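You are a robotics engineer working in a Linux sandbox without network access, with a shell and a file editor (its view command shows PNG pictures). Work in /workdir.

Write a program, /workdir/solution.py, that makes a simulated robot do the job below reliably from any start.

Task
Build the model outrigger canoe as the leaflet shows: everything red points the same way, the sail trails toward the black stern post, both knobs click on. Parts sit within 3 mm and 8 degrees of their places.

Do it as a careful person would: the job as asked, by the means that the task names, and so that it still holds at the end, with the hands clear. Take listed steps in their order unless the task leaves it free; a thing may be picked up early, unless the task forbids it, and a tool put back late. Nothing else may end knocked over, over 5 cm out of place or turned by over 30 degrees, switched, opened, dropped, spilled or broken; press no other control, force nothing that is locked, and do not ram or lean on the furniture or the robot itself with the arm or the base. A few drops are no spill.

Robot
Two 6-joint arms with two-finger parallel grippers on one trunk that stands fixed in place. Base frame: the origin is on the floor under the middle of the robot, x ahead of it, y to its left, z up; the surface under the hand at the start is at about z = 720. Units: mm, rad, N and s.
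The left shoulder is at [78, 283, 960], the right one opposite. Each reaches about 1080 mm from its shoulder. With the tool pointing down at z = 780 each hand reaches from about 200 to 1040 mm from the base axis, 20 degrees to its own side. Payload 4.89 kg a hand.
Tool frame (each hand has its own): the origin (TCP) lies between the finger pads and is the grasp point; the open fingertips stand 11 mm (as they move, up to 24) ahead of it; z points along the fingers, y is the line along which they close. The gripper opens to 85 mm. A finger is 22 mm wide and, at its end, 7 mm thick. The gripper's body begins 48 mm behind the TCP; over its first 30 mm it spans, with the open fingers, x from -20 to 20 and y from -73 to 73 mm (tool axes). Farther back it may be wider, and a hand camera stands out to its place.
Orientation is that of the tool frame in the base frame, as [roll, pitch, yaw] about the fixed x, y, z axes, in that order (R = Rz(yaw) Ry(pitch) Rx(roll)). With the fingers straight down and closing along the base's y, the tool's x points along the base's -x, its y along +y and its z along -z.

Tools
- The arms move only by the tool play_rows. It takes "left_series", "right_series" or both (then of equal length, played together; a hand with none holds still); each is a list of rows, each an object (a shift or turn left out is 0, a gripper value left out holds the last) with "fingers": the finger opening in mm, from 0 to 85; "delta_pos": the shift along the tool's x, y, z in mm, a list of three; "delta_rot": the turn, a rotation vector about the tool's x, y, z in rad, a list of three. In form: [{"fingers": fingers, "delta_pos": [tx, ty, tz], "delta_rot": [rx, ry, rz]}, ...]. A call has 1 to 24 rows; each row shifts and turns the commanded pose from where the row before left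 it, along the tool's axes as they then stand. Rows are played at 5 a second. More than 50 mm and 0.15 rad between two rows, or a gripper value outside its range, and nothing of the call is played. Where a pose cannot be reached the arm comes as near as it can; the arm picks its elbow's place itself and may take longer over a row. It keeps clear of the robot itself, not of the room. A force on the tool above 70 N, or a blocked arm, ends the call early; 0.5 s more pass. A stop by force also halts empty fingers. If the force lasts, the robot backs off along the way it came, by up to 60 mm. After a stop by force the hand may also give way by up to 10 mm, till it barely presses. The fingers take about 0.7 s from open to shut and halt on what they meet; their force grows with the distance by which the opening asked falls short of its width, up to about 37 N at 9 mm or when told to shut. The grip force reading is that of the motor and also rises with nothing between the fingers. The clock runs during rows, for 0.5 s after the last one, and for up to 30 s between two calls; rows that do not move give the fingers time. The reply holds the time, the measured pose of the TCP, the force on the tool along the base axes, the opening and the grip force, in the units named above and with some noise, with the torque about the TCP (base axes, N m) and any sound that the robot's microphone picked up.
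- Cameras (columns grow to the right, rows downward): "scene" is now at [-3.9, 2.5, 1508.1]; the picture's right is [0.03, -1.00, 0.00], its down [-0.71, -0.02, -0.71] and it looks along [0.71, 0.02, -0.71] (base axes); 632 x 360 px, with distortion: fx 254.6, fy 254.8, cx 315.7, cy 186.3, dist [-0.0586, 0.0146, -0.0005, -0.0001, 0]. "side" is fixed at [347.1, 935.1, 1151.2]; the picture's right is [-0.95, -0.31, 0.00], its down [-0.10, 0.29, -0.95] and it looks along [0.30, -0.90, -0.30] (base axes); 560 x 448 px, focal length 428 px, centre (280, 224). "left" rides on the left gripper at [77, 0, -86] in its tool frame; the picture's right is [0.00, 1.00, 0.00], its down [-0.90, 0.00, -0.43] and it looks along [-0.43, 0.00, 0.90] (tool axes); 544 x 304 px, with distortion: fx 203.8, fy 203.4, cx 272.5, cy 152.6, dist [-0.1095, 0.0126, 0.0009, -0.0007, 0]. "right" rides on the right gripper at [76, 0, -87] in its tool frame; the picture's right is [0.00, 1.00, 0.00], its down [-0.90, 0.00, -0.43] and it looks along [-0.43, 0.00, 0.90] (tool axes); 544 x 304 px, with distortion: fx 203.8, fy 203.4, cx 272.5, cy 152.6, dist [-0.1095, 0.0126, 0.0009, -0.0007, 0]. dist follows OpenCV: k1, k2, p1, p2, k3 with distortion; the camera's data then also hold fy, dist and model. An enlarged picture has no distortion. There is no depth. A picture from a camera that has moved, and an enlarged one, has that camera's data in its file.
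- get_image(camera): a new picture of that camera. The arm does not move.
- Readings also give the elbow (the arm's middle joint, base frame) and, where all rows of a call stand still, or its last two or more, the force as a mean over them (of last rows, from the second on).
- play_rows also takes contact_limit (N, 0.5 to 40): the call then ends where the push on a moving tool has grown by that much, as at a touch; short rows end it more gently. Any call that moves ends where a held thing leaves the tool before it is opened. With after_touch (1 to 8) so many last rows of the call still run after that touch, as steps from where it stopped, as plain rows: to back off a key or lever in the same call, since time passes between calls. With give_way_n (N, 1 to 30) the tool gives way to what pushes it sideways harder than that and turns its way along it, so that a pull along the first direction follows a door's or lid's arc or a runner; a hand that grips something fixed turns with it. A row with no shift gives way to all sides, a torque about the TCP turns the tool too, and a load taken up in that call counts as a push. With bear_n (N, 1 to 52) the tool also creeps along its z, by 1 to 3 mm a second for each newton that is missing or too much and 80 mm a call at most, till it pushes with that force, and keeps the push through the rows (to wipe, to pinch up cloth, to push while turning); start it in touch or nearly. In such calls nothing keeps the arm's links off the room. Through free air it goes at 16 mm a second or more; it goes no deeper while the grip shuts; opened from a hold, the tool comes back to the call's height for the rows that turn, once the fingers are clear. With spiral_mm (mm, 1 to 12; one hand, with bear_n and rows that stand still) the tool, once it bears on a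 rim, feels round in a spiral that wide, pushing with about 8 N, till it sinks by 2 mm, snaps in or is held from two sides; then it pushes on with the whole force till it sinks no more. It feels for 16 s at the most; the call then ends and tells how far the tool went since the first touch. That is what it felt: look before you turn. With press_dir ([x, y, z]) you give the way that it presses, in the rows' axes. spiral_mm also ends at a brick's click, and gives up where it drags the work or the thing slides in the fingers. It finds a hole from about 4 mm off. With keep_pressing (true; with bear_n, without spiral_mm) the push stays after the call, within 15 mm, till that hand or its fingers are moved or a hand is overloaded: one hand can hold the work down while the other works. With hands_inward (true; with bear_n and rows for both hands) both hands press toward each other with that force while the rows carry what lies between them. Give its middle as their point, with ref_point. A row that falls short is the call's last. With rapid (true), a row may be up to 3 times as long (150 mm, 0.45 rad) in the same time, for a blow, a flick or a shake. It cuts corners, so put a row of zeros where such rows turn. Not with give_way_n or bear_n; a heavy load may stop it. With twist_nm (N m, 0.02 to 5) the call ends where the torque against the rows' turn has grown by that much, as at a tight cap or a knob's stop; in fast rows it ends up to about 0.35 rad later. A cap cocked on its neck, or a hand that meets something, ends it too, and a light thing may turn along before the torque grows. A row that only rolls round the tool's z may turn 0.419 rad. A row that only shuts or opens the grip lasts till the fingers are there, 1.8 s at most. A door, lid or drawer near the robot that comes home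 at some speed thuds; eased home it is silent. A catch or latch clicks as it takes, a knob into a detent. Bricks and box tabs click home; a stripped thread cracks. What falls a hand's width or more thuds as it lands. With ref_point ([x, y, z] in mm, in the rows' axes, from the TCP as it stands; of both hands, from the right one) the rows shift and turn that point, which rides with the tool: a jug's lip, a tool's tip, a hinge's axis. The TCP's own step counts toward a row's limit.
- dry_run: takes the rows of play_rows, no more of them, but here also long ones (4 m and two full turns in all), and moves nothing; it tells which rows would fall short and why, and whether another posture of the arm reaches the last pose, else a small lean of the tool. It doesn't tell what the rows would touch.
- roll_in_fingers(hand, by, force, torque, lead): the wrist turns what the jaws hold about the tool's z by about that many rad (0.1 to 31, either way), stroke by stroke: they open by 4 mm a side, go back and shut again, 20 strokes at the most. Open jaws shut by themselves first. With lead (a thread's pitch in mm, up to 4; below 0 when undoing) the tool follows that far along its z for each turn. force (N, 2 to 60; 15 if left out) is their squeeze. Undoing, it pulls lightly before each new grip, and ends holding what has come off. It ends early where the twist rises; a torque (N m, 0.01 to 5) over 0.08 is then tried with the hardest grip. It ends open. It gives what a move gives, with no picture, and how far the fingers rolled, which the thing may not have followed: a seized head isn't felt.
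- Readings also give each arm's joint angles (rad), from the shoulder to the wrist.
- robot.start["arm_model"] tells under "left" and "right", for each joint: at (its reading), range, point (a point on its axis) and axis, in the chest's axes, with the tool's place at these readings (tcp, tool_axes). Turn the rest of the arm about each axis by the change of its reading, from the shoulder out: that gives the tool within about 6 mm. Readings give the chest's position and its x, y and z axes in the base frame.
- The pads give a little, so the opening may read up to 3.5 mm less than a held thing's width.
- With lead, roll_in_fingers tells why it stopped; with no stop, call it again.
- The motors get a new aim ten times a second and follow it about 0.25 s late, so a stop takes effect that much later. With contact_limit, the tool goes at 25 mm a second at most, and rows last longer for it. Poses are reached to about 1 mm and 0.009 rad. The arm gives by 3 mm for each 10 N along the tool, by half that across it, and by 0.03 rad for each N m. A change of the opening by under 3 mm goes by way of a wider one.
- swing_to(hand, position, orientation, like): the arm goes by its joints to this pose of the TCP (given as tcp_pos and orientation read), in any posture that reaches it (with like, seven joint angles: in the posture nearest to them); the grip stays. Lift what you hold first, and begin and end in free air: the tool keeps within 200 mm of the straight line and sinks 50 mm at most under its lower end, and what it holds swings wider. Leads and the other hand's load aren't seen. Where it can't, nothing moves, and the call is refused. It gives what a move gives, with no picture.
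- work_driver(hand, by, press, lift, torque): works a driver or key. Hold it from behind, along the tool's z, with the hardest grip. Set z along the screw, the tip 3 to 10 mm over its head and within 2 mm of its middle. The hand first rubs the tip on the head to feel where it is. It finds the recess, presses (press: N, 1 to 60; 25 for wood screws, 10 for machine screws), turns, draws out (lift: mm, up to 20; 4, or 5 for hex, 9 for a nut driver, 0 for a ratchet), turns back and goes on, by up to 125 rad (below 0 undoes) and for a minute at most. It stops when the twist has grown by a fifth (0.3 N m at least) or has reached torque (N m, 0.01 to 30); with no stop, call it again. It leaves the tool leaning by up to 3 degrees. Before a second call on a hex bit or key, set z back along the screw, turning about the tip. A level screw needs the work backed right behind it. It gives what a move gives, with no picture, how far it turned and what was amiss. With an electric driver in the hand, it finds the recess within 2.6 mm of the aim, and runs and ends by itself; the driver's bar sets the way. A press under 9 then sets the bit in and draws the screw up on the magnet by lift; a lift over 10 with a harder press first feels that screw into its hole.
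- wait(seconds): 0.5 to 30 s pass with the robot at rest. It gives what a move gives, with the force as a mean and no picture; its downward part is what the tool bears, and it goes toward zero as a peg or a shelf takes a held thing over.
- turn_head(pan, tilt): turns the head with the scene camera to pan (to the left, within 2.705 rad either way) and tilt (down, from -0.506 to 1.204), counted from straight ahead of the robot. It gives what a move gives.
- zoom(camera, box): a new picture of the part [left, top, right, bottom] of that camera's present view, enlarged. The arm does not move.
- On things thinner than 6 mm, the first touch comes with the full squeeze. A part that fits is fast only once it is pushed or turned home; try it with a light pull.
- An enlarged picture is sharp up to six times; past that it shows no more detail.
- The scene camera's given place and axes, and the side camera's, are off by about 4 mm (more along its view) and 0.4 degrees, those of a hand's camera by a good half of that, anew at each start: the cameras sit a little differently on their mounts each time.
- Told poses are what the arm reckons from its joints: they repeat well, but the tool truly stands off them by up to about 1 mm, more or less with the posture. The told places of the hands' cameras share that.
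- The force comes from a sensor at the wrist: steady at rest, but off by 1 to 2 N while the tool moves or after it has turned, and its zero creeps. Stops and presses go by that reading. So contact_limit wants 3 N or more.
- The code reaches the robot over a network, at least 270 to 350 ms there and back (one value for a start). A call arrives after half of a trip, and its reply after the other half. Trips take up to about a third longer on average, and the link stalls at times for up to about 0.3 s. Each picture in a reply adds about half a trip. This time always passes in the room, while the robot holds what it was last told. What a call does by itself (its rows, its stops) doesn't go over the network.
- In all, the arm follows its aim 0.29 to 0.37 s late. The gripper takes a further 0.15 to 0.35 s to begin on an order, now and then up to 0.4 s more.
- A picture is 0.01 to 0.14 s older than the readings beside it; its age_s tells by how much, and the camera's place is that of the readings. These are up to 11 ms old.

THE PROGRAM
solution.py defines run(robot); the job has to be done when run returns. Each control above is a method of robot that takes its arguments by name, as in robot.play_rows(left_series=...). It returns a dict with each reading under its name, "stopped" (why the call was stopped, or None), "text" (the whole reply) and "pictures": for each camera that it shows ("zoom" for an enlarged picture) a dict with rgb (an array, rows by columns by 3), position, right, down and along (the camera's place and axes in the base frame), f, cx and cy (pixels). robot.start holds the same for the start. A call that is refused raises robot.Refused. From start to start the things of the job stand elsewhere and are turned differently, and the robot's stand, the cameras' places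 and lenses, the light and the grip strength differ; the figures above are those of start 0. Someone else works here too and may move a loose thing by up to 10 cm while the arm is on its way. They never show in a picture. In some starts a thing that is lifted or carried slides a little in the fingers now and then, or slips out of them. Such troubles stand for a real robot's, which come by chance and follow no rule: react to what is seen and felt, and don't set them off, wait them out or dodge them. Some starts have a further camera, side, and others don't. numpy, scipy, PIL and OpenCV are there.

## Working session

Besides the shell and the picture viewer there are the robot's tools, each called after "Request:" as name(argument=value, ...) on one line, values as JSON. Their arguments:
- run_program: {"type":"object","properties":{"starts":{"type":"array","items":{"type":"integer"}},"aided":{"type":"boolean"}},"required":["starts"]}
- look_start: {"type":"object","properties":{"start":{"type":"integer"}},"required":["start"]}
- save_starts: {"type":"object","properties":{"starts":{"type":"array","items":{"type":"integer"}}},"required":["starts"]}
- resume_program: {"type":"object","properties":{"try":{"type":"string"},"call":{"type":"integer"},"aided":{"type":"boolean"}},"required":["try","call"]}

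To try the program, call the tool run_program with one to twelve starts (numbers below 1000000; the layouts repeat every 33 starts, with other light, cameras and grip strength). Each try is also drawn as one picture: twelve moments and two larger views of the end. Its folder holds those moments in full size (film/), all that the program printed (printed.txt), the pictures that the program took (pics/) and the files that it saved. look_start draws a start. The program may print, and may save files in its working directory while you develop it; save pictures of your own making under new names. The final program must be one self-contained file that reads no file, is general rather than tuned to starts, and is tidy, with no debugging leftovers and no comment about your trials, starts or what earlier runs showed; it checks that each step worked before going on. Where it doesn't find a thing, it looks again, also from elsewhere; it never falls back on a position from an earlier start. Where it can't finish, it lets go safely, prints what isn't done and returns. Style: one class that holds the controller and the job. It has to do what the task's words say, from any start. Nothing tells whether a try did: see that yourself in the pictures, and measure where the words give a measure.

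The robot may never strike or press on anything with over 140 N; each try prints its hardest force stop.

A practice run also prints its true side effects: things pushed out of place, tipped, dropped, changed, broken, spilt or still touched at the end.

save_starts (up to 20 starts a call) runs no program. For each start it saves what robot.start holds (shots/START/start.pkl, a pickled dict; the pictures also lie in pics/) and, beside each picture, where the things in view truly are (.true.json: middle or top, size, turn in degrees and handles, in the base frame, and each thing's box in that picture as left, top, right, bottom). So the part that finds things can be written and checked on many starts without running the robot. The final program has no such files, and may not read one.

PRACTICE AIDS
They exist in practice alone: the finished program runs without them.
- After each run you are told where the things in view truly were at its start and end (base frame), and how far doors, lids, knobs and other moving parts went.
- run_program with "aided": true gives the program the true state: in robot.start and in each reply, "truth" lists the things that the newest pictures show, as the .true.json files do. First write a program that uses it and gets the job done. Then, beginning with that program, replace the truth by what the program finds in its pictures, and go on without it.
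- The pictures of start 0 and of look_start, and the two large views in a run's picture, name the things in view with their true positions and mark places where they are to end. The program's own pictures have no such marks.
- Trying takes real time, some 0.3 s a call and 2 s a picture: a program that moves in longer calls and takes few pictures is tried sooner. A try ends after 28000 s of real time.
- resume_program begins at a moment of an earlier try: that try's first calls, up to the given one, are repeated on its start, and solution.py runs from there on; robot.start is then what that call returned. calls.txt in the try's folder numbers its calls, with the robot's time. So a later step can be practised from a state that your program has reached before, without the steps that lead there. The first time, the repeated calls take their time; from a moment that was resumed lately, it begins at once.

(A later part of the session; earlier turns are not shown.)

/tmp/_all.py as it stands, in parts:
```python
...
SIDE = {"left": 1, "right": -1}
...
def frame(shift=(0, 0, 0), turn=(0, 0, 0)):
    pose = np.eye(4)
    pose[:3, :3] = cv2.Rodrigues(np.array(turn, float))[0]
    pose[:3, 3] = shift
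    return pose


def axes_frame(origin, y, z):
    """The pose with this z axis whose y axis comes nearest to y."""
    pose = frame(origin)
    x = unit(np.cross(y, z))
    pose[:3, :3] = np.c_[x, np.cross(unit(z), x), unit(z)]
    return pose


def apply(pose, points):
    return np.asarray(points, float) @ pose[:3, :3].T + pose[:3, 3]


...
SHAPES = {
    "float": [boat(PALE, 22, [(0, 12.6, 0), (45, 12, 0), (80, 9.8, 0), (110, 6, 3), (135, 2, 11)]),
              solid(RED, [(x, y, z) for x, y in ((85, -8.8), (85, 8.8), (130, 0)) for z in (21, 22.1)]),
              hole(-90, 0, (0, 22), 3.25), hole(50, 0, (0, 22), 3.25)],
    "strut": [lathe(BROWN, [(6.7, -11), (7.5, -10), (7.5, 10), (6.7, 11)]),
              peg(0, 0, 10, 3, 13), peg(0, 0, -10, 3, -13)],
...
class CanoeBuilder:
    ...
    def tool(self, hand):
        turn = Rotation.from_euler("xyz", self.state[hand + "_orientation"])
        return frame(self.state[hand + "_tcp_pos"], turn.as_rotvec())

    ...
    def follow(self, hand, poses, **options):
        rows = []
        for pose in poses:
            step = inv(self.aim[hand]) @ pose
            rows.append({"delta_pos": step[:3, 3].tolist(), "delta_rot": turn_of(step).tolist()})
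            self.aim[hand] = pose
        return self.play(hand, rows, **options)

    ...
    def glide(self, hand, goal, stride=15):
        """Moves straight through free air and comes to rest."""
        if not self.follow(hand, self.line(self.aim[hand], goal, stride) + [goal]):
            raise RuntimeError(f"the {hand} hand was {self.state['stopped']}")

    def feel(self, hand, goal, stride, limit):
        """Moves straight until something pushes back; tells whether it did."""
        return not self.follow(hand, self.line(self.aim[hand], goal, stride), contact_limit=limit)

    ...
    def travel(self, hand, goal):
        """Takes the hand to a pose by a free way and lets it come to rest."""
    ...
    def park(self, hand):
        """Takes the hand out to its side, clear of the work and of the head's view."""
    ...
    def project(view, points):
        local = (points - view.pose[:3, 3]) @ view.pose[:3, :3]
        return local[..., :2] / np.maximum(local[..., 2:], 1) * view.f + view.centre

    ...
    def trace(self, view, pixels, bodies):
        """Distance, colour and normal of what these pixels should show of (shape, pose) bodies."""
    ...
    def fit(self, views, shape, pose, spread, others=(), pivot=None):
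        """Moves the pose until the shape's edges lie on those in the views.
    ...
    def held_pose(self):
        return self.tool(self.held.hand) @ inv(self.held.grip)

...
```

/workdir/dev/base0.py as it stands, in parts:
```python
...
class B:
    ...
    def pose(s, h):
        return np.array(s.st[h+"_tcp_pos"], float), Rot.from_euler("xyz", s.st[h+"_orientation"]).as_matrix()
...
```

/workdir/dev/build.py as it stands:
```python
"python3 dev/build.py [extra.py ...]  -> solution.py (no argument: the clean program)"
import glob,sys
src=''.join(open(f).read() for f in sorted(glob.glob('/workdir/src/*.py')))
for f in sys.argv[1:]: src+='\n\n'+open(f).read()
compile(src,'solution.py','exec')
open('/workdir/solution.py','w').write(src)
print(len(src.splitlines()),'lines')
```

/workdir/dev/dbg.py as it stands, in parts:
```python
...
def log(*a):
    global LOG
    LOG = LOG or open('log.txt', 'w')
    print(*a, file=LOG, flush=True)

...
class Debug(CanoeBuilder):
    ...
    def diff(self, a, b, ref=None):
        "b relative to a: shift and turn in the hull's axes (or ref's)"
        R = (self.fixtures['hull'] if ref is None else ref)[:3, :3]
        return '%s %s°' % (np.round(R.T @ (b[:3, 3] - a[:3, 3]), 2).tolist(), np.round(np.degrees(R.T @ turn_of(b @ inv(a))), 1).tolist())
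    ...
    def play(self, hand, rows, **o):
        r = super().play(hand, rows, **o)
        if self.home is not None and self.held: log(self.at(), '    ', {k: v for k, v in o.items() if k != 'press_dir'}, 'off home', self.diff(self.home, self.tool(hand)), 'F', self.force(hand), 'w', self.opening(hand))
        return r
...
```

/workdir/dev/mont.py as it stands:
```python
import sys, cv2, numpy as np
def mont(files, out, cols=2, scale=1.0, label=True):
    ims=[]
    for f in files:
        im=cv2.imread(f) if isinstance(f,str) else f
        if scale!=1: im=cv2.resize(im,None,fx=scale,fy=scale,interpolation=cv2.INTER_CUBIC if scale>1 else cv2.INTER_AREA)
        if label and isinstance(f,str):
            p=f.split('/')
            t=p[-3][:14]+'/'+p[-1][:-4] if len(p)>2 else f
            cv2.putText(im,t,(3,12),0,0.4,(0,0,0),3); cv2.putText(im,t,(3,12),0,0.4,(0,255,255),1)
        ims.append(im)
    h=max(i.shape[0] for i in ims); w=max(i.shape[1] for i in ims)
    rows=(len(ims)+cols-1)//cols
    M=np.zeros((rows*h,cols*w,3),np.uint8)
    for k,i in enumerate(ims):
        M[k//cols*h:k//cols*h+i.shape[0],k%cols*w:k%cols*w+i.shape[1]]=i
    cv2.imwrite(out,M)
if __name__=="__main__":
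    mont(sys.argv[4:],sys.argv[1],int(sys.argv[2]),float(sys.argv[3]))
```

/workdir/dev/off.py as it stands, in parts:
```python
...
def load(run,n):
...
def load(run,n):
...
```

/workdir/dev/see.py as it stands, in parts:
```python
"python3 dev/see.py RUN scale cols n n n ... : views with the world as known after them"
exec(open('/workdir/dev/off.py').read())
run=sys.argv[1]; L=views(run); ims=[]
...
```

View /tmp/m.png

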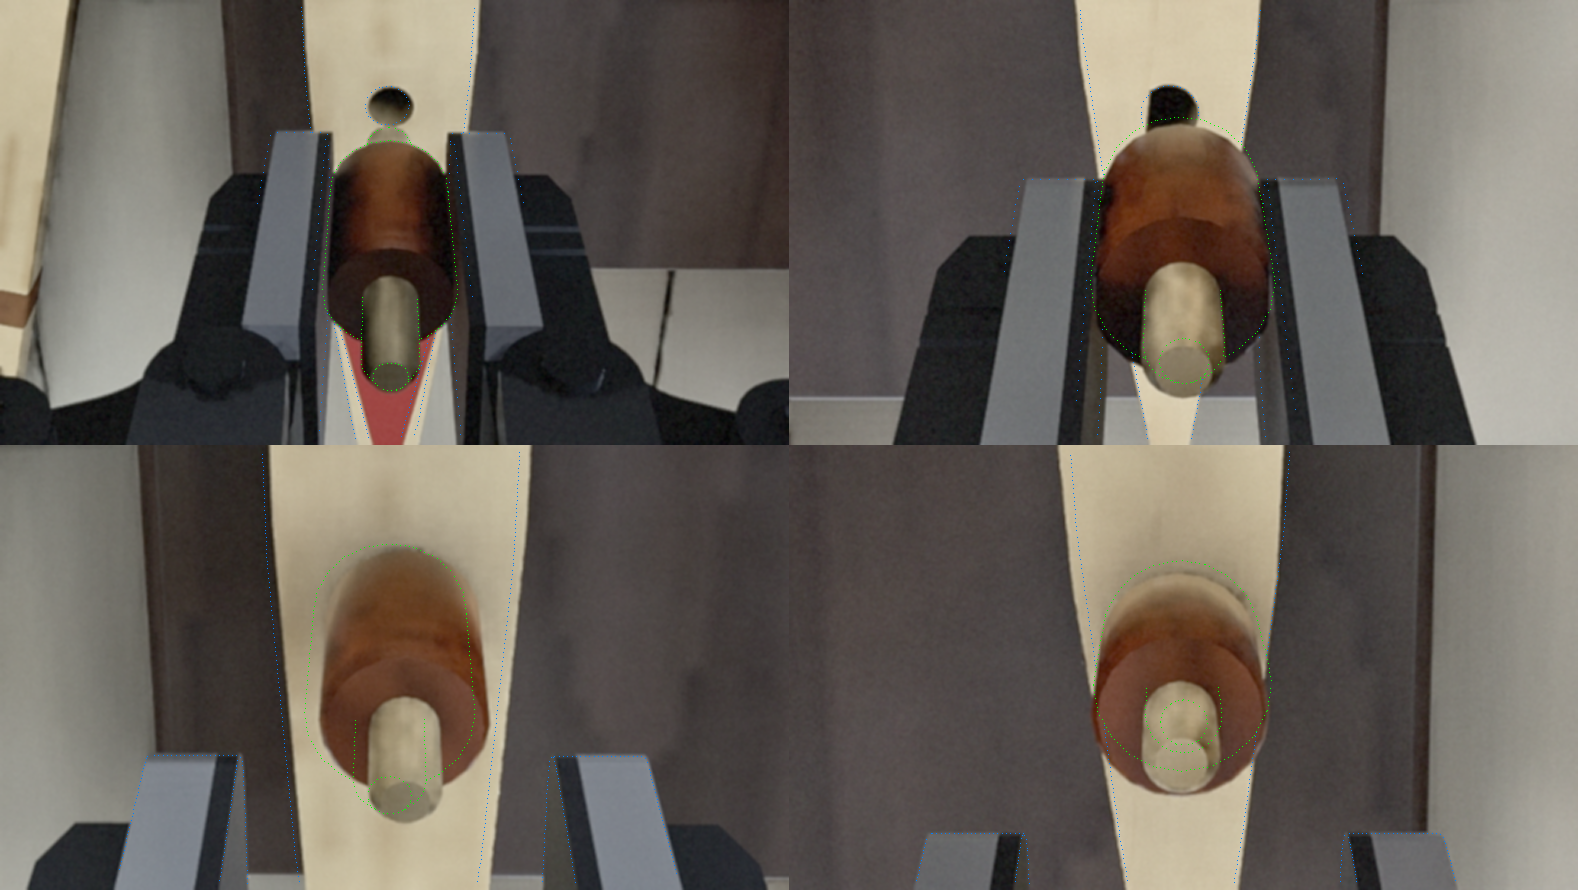

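```bash
cd /workdir && cat > /tmp/a.py <<'EOF'
exec(open('/workdir/dev/off.py').read())
def edge(b,v,P,a,c):
    t=np.linspace(0,1,200); pts=apply(P,np.array(a)+t[:,None]*(np.array(c)-a)); px=b.project(v,pts)
    if (px<2).any() or (px>v.size-3).any() or (b.trace(v,px[::20],v.blinds)[0]<norm(pts[::20]-v.pose[:3,3],axis=1)).any(): return np.nan
    g=cv2.remap(v.level,px[None].astype(np.float32),None,cv2.INTER_CUBIC)[0]; s=norm(ndimage.gaussian_filter1d(g,6,axis=0,order=1),axis=1)
    w=np.maximum(s-.5*s.max(),0); return (w*t).sum()/w.sum()
xs=np.arange(-130,131,10); print('   ',xs)
for R,n in (('009_start6',36),('009_start6',43),('009_start6',50),('009_start6',60),('009_start6',67),('009_start6',78),('009_start10',59),('009_start10',66)):
    b,v,d=load(R,n)
    if b.held and b.held.kind.name=='float': P=b.held_pose()
    elif 0 in b.built: P=frame(Z*.6)@b.built[0].pose
    else: P=frame(Z*.6)@[p for p in b.loose if p.kind.name=='float'][0].pose
    if '10' in R: P=P@frame((-5,0,0),Z*np.pi)
    if n in(36,59): P[2,3]=720
    f=b.fit([v],SHAPES['float'],P,(2,2,.05,1e-3,1e-3,.02),[],P); P=f.pose
    print(n,'%.2f'%f.support,' '.join('%d:%.1f'%(x,w) for x in xs for m in [np.interp(abs(x),[0,45,80,110,135],[12.6,12,9.8,6,2])] for w in [np.mean([m-2+4*edge(b,v,P,(x,s*(m-2),22),(x,s*(m+2),22)) for s in(1,-1)])] if np.isfinite(w)),
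      'ends',[round(132+6*edge(b,v,P,(s*132,0,22),(s*138,0,22)),1) for s in(1,-1)],'holes',[[round(h+s*(1.5+4*edge(b,v,P,(h+s*1.5,0,22),(h+s*5.5,0,22))),1) for s in(-1,1)] for h in(-90,50)],'red',round(80+10*edge(b,v,P,(80,0,22),(90,0,22)),1))
EOF
python3 /tmp/a.py | sed 's/np.float64//g'
cat > dev/t_fine.py <<'EOF'
def run(robot):
    import os
    print(os.cpu_count(), {k:v for k,v in os.environ.items() if 'THREAD' in k})
    b = Debug(robot); b.fixtures['hull'] = frame((5000, 0, 720)); b.keep_out = lambda: []
    rng = np.random.default_rng(1)
    for hand in SIDE: b.park(hand)
    for k in range(6):
        hand = 'left' if k < 3 else 'right'
        if k == 3: b.park('left')
        goal = frame((rng.uniform(620, 800), rng.uniform(-80, 80), 900), Z * rng.uniform(-1.5, 1.5)) @ axes_frame((0, 0, 0), Y, np.array([rng.uniform(0, .3), 0, -1]))
        b.travel(hand, frame(Z * 30) @ goal); log('travel', b.diff(frame(Z * 30) @ goal, b.tool(hand)))
        b.glide(hand, goal); log(' down', b.diff(goal, b.tool(hand)))
        b.play(hand, [{}] * 3); log(' wait', b.diff(goal, b.tool(hand)))
        if k % 3 == 0:
            for i in range(5):
                b.glide(hand, b.aim[hand] @ inv(b.tool(hand)) @ goal); log('  integ', b.diff(goal, b.tool(hand)), 'aim', b.diff(goal, b.aim[hand]))
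        elif k % 3 == 1:
            for i in range(5):
                a = b.aim[hand] @ inv(b.tool(hand)) @ goal
                b.follow(hand, [frame(Z * 6) @ a, frame(Z * 3) @ a, a, a]); log('  hop', b.diff(goal, b.tool(hand)), 'aim', b.diff(goal, b.aim[hand]))
        else:
            for i in range(5):
                a = b.aim[hand] @ inv(b.tool(hand)) @ goal if i else goal
                b.follow(hand, [frame((0, 3, 4)) @ a @ frame(turn=(.015, .015, .015))] * 2 + [a, a]); log('  wiggle', b.diff(goal, b.tool(hand)), 'aim', b.diff(goal, b.aim[hand]))
        for i in range(3):
            goal = frame(Z * -6) @ goal; b.feel(hand, frame(Z * -6) @ b.aim[hand], (1.5, 4)[k % 2], 8); log('  feel', b.diff(goal, b.tool(hand)))
EOF
python3 dev/build.py dev/dbg.py dev/t_fine.py
```

```text
    [-130 -120 -110 -100  -90  -80  -70  -60  -50  -40  -30  -20  -10    0   10   20   30   40   50   60   70   80   90  100  110  120  130]
36 0.92 -120:4.5 -110:6.2 -100:7.5 -90:8.8 -80:10.0 -70:10.6 -60:11.1 -50:11.7 -40:12.3 -30:12.3 -20:12.5 -10:12.6 0:12.7 10:12.6 20:12.5 30:12.5 40:12.2 50:11.8 60:11.2 70:10.7 80:10.2 90:8.6 ends [nan, nan] holes [[(-92.8), (-86.6)], [(47.4), (53.5)]] red 86.2
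43 0.83 -110:6.2 -100:7.5 -90:8.9 -80:9.9 -70:10.5 -60:11.0 -50:11.6 -40:12.2 -30:12.2 20:12.4 30:12.3 40:12.2 ends [nan, nan] holes [[(-92.9), (-86.5)], [nan, nan]] red nan
50 0.87 -120:4.6 -110:6.3 -100:7.6 -90:8.9 -80:10.2 -70:10.6 -60:11.2 -50:11.8 -40:12.4 -30:12.4 -20:12.7 -10:12.7 0:12.8 10:12.7 20:12.6 30:12.6 40:12.4 50:11.9 60:11.3 70:10.6 80:10.0 90:7.8 100:6.0 ends [nan, nan] holes [[(-92.3), (-86.2)], [(47.5), (53.8)]] red 86.2
60 0.66 40:12.2 50:11.6 100:6.0 110:4.9 ends [nan, nan] holes [[nan, nan], [(46.6), (53.1)]] red 80.6
67 0.72 40:12.2 50:11.6 60:11.0 70:10.5 80:9.9 ends [nan, nan] holes [[nan, nan], [(45.7), (53.5)]] red nan
78 0.42 -120:4.2 -110:5.6 -90:8.5 -80:9.8 ends [nan, nan] holes [[(-92.5), (-88.4)], [nan, nan]] red nan
59 0.89 -100:7.5 -90:8.8 -80:9.9 -70:10.5 -60:11.1 -50:11.7 -40:12.2 -30:12.3 -20:12.5 -10:12.6 0:12.7 10:12.5 20:12.6 30:12.4 40:12.4 50:11.8 60:11.3 70:10.9 80:10.3 90:8.5 100:6.8 110:5.6 120:4.2 ends [nan, nan] holes [[(-93.1), (-87.0)], [(47.4), (53.1)]] red 86.5
66 0.72 -90:8.9 -80:10.0 -70:10.6 -60:11.0 -50:11.7 -40:12.2 -30:12.3 -20:12.5 -10:12.7 30:12.7 40:12.6 50:12.3 60:11.7 ends [nan, nan] holes [[nan, (-86.1)], [(47.9), (55.1)]] red nan
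1565 lines
```

Request:
run_program(starts=[6], aided=true)

```text
start 6: the program ran to its end; ended at 132 s after 69 calls; force stops 0; side effects: none; picture: runs/010_start6/film.png
truly, at the start (base frame, mm): outrigger float middle [777.0, -344.0, 731.0], turned 5.0 degrees; strut middle [810.0, 446.0, 743.0], turned -93.0 degrees; boom middle [599.0, -78.0, 725.0], turned 166.0 degrees; strut middle [463.0, 271.0, 743.0], turned -32.0 degrees; boom middle [707.0, -237.0, 725.0], turned 119.0 degrees; canoe seat middle [868.0, -83.0, 724.0], turned 12.0 degrees; prow board middle [692.0, 421.0, 726.0], turned 0.0 degrees; stern post middle [801.0, 319.0, 779.0], turned -90.0 degrees; mast middle [691.0, 334.0, 777.0], turned -90.0 degrees; sail middle [861.0, 337.0, 855.0], turned -90.0 degrees; boom knob middle [634.0, -402.0, 728.0], turned -6.0 degrees; boom knob middle [764.0, -396.0, 728.0], turned -144.0 degrees; canoe hull middle [735.0, 20.0, 764.0], turned -90.0 degrees; parts block middle [751.0, 334.0, 746.0], turned -90.0 degrees; green coral middle [659.0, -467.0, 749.0], turned -90.0 degrees; purple coral middle [713.0, -468.0, 757.0], turned -90.0 degrees
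truly, at the end (base frame, mm): outrigger float middle [777.0, -344.0, 731.0], turned 5.0 degrees; strut middle [810.0, 446.0, 743.0], turned -93.0 degrees; boom middle [599.0, -78.0, 725.0], turned 166.0 degrees; strut middle [463.0, 271.0, 743.0], turned -32.0 degrees; boom middle [707.0, -237.0, 725.0], turned 119.0 degrees; canoe seat middle [868.0, -83.0, 724.0], turned 12.0 degrees; prow board middle [692.0, 421.0, 726.0], turned 0.0 degrees; stern post middle [801.0, 319.0, 779.0], turned -90.0 degrees; mast middle [691.0, 334.0, 777.0], turned -90.0 degrees; sail middle [861.0, 337.0, 855.0], turned -90.0 degrees; boom knob middle [634.0, -402.0, 728.0], turned -6.0 degrees; boom knob middle [764.0, -396.0, 728.0], turned -144.0 degrees; canoe hull middle [735.0, 20.0, 764.0], turned -90.0 degrees; leaflet middle [1024.0, 20.0, 853.0], turned -90.0 degrees; parts block middle [751.0, 334.0, 746.0], turned -90.0 degrees
2 {'OPENBLAS_NUM_THREADS': '1', 'OMP_NUM_THREADS': '1'}
```

```bash
cd /workdir && cat runs/010_start6/log.txt
```

```text
travel [-0.43, 0.13, 0.1] [-0.0, 0.2, 0.2]°
 down [-0.63, 0.33, 0.1] [0.1, -0.1, 0.2]°
 wait [-0.63, 0.33, 0.1] [0.1, -0.1, 0.2]°
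  integ [0.57, -0.67, 0.0] [0.1, -0.1, -0.3]° aim [0.63, -0.33, -0.1] [-0.1, 0.1, -0.2]°
  integ [0.47, 0.33, 0.2] [0.0, -0.1, 0.2]° aim [0.05, 0.34, -0.1] [-0.1, 0.1, 0.1]°
  integ [-0.63, 0.43, 0.2] [0.0, -0.1, 0.2]° aim [-0.42, 0.02, -0.3] [-0.1, 0.2, -0.1]°
  integ [-0.33, -0.47, -0.8] [-0.0, 0.5, -0.4]° aim [0.2, -0.41, -0.5] [-0.1, 0.3, -0.3]°
  integ [0.27, 0.23, 0.1] [0.1, -0.1, 0.2]° aim [0.53, 0.07, 0.3] [-0.1, -0.1, 0.1]°
  feel [0.47, 0.13, 0.5] [0.1, -0.1, 0.2]°
  feel [0.27, 0.23, 1.0] [0.1, -0.1, 0.2]°
  feel [0.37, 0.23, 1.1] [0.1, -0.1, 0.2]°
travel [-0.33, 0.27, -0.4] [0.2, -0.1, -0.0]°
 down [-0.03, 0.17, 0.5] [0.2, -0.1, -0.0]°
 wait [-0.03, 0.17, 0.5] [0.2, -0.1, -0.0]°
  hop [-0.13, 0.07, -0.1] [-0.3, -0.2, -0.1]° aim [0.03, -0.17, -0.5] [-0.2, 0.1, 0.0]°
  hop [-0.03, -0.03, 0.3] [0.1, 0.4, -0.1]° aim [0.16, -0.24, -0.4] [0.1, 0.3, 0.1]°
  hop [-0.03, -0.13, -0.6] [0.2, -0.1, -0.0]° aim [0.19, -0.2, -0.7] [0.0, -0.1, 0.2]°
  hop [-0.03, 0.07, 0.2] [-0.3, -0.2, -0.1]° aim [0.22, -0.07, -0.1] [-0.2, -0.0, 0.2]°
  hop [-0.23, -0.33, 0.2] [0.2, -0.1, 0.5]° aim [0.25, -0.14, -0.3] [0.1, 0.1, 0.3]°
  feel [-0.23, -0.73, 0.1] [0.2, -0.1, 0.5]°
  feel [-0.33, -0.23, -0.5] [0.2, -0.0, 0.5]°
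  feel [-0.33, -0.43, 0.0] [0.2, -0.1, 0.5]°
travel [-0.83, -0.81, 0.2] [0.1, 0.1, 0.1]°
 down [-0.83, -0.41, -0.2] [0.1, 0.1, 0.1]°
 wait [-0.83, -0.41, 0.0] [0.1, 0.1, 0.1]°
  wiggle [-0.93, 0.09, -0.2] [0.1, 0.0, 0.1]° aim [0.0, 0.0, 0.0] [0.0, 0.0, -0.0]°
  wiggle [0.27, -0.71, -0.3] [-0.1, 0.0, -0.1]° aim [0.93, -0.09, 0.2] [-0.1, -0.0, -0.1]°
  wiggle [-0.13, 0.19, 0.2] [0.0, -0.1, 0.1]° aim [0.65, 0.62, 0.5] [-0.0, -0.1, -0.1]°
  wiggle [0.07, -0.11, 0.2] [-0.1, -0.0, -0.1]° aim [0.78, 0.43, 0.3] [-0.1, 0.0, -0.1]°
  wiggle [-0.23, -0.31, -0.3] [0.0, -0.1, -0.0]° aim [0.71, 0.54, 0.1] [0.1, 0.0, -0.0]°
  feel [0.27, -0.41, 0.1] [0.0, -0.1, -0.0]°
  feel [0.07, -0.21, 0.0] [0.0, -0.1, -0.0]°
  feel [0.27, -0.21, -0.3] [0.0, -0.1, -0.0]°
travel [-0.35, 0.55, 0.5] [-0.1, 0.0, 0.1]°
 down [-0.25, 0.35, 0.4] [-0.1, 0.0, 0.1]°
 wait [-0.25, 0.35, 0.4] [-0.1, 0.0, 0.1]°
  integ [-0.25, 0.35, 0.4] [-0.1, 0.0, 0.1]° aim [0.25, -0.35, -0.4] [0.1, -0.0, -0.1]°
  integ [0.85, -0.35, -0.4] [0.2, -0.0, -0.3]° aim [0.5, -0.7, -0.8] [0.2, -0.0, -0.3]°
  integ [-0.25, -0.65, -0.2] [0.2, -0.0, -0.3]° aim [-0.35, -0.35, -0.4] [-0.0, -0.0, -0.0]°
  integ [-0.45, -0.05, 0.0] [-0.4, 0.0, 0.3]° aim [-0.1, 0.3, -0.21] [-0.3, -0.0, 0.2]°
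  integ [0.35, 0.15, 0.2] [0.0, 0.1, -0.1]° aim [0.35, 0.35, -0.2] [0.1, -0.1, -0.1]°
  feel [0.35, 0.35, 0.5] [0.0, 0.1, -0.1]°
  feel [0.25, 0.25, 0.0] [0.0, 0.1, -0.1]°
  feel [0.25, 0.15, -0.2] [0.0, 0.1, -0.1]°
travel [0.17, 0.4, -0.3] [0.0, 0.1, 0.2]°
 down [-0.13, 0.4, -0.3] [0.0, 0.1, 0.3]°
 wait [-0.03, 0.4, -0.2] [0.0, 0.1, 0.3]°
  hop [-0.23, -0.4, 0.4] [0.0, -0.4, -0.2]° aim [0.03, -0.4, 0.2] [-0.0, -0.1, -0.3]°
  hop [0.27, -0.5, 0.1] [0.0, 0.1, -0.2]° aim [0.25, -0.0, -0.2] [-0.1, 0.2, -0.1]°
  hop [0.37, 0.3, -0.5] [0.0, 0.1, 0.2]° aim [-0.02, 0.49, -0.3] [-0.1, 0.1, 0.2]°
  hop [-0.43, 0.5, 0.3] [0.0, 0.1, 0.2]° aim [-0.4, 0.19, 0.2] [-0.1, -0.0, -0.1]°
  hop [0.37, -0.6, -0.2] [0.0, 0.1, -0.2]° aim [0.03, -0.31, -0.1] [-0.1, -0.1, -0.3]°
  feel [0.27, -0.5, 0.5] [-0.1, 0.2, -0.2]°
  feel [0.37, -0.5, -0.4] [0.0, 0.1, -0.2]°
  feel [0.57, -0.4, 0.2] [-0.1, 0.2, -0.2]°
travel [0.43, -0.47, -0.3] [-0.1, -0.1, -0.1]°
 down [0.63, -0.07, 0.1] [-0.1, -0.2, -0.2]°
 wait [0.63, -0.07, 0.2] [-0.1, -0.1, -0.2]°
  wiggle [0.63, 0.13, 0.3] [-0.0, -0.2, 0.0]° aim [0.0, 0.0, 0.0] [0.0, 0.0, 0.0]°
  wiggle [-0.37, -0.27, -0.3] [-0.0, 0.3, 0.0]° aim [-0.64, -0.13, -0.3] [0.0, 0.2, -0.0]°
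  wiggle [0.33, -0.27, 0.6] [0.1, -0.2, 0.2]° aim [-0.27, 0.13, 0.0] [0.1, -0.1, -0.1]°
  wiggle [-0.27, -0.27, -0.4] [0.0, 0.3, -0.2]° aim [-0.6, 0.4, -0.6] [-0.0, 0.1, -0.3]°
  wiggle [-0.27, 0.83, 0.3] [0.1, -0.3, -0.0]° aim [-0.34, 0.66, -0.2] [-0.1, -0.1, -0.1]°
  feel [-0.57, 0.83, -0.2] [0.1, -0.2, -0.0]°
  feel [-0.77, 0.73, -0.5] [0.1, -0.2, -0.0]°
  feel [-0.47, 0.93, 0.1] [0.1, -0.3, -0.0]°
```

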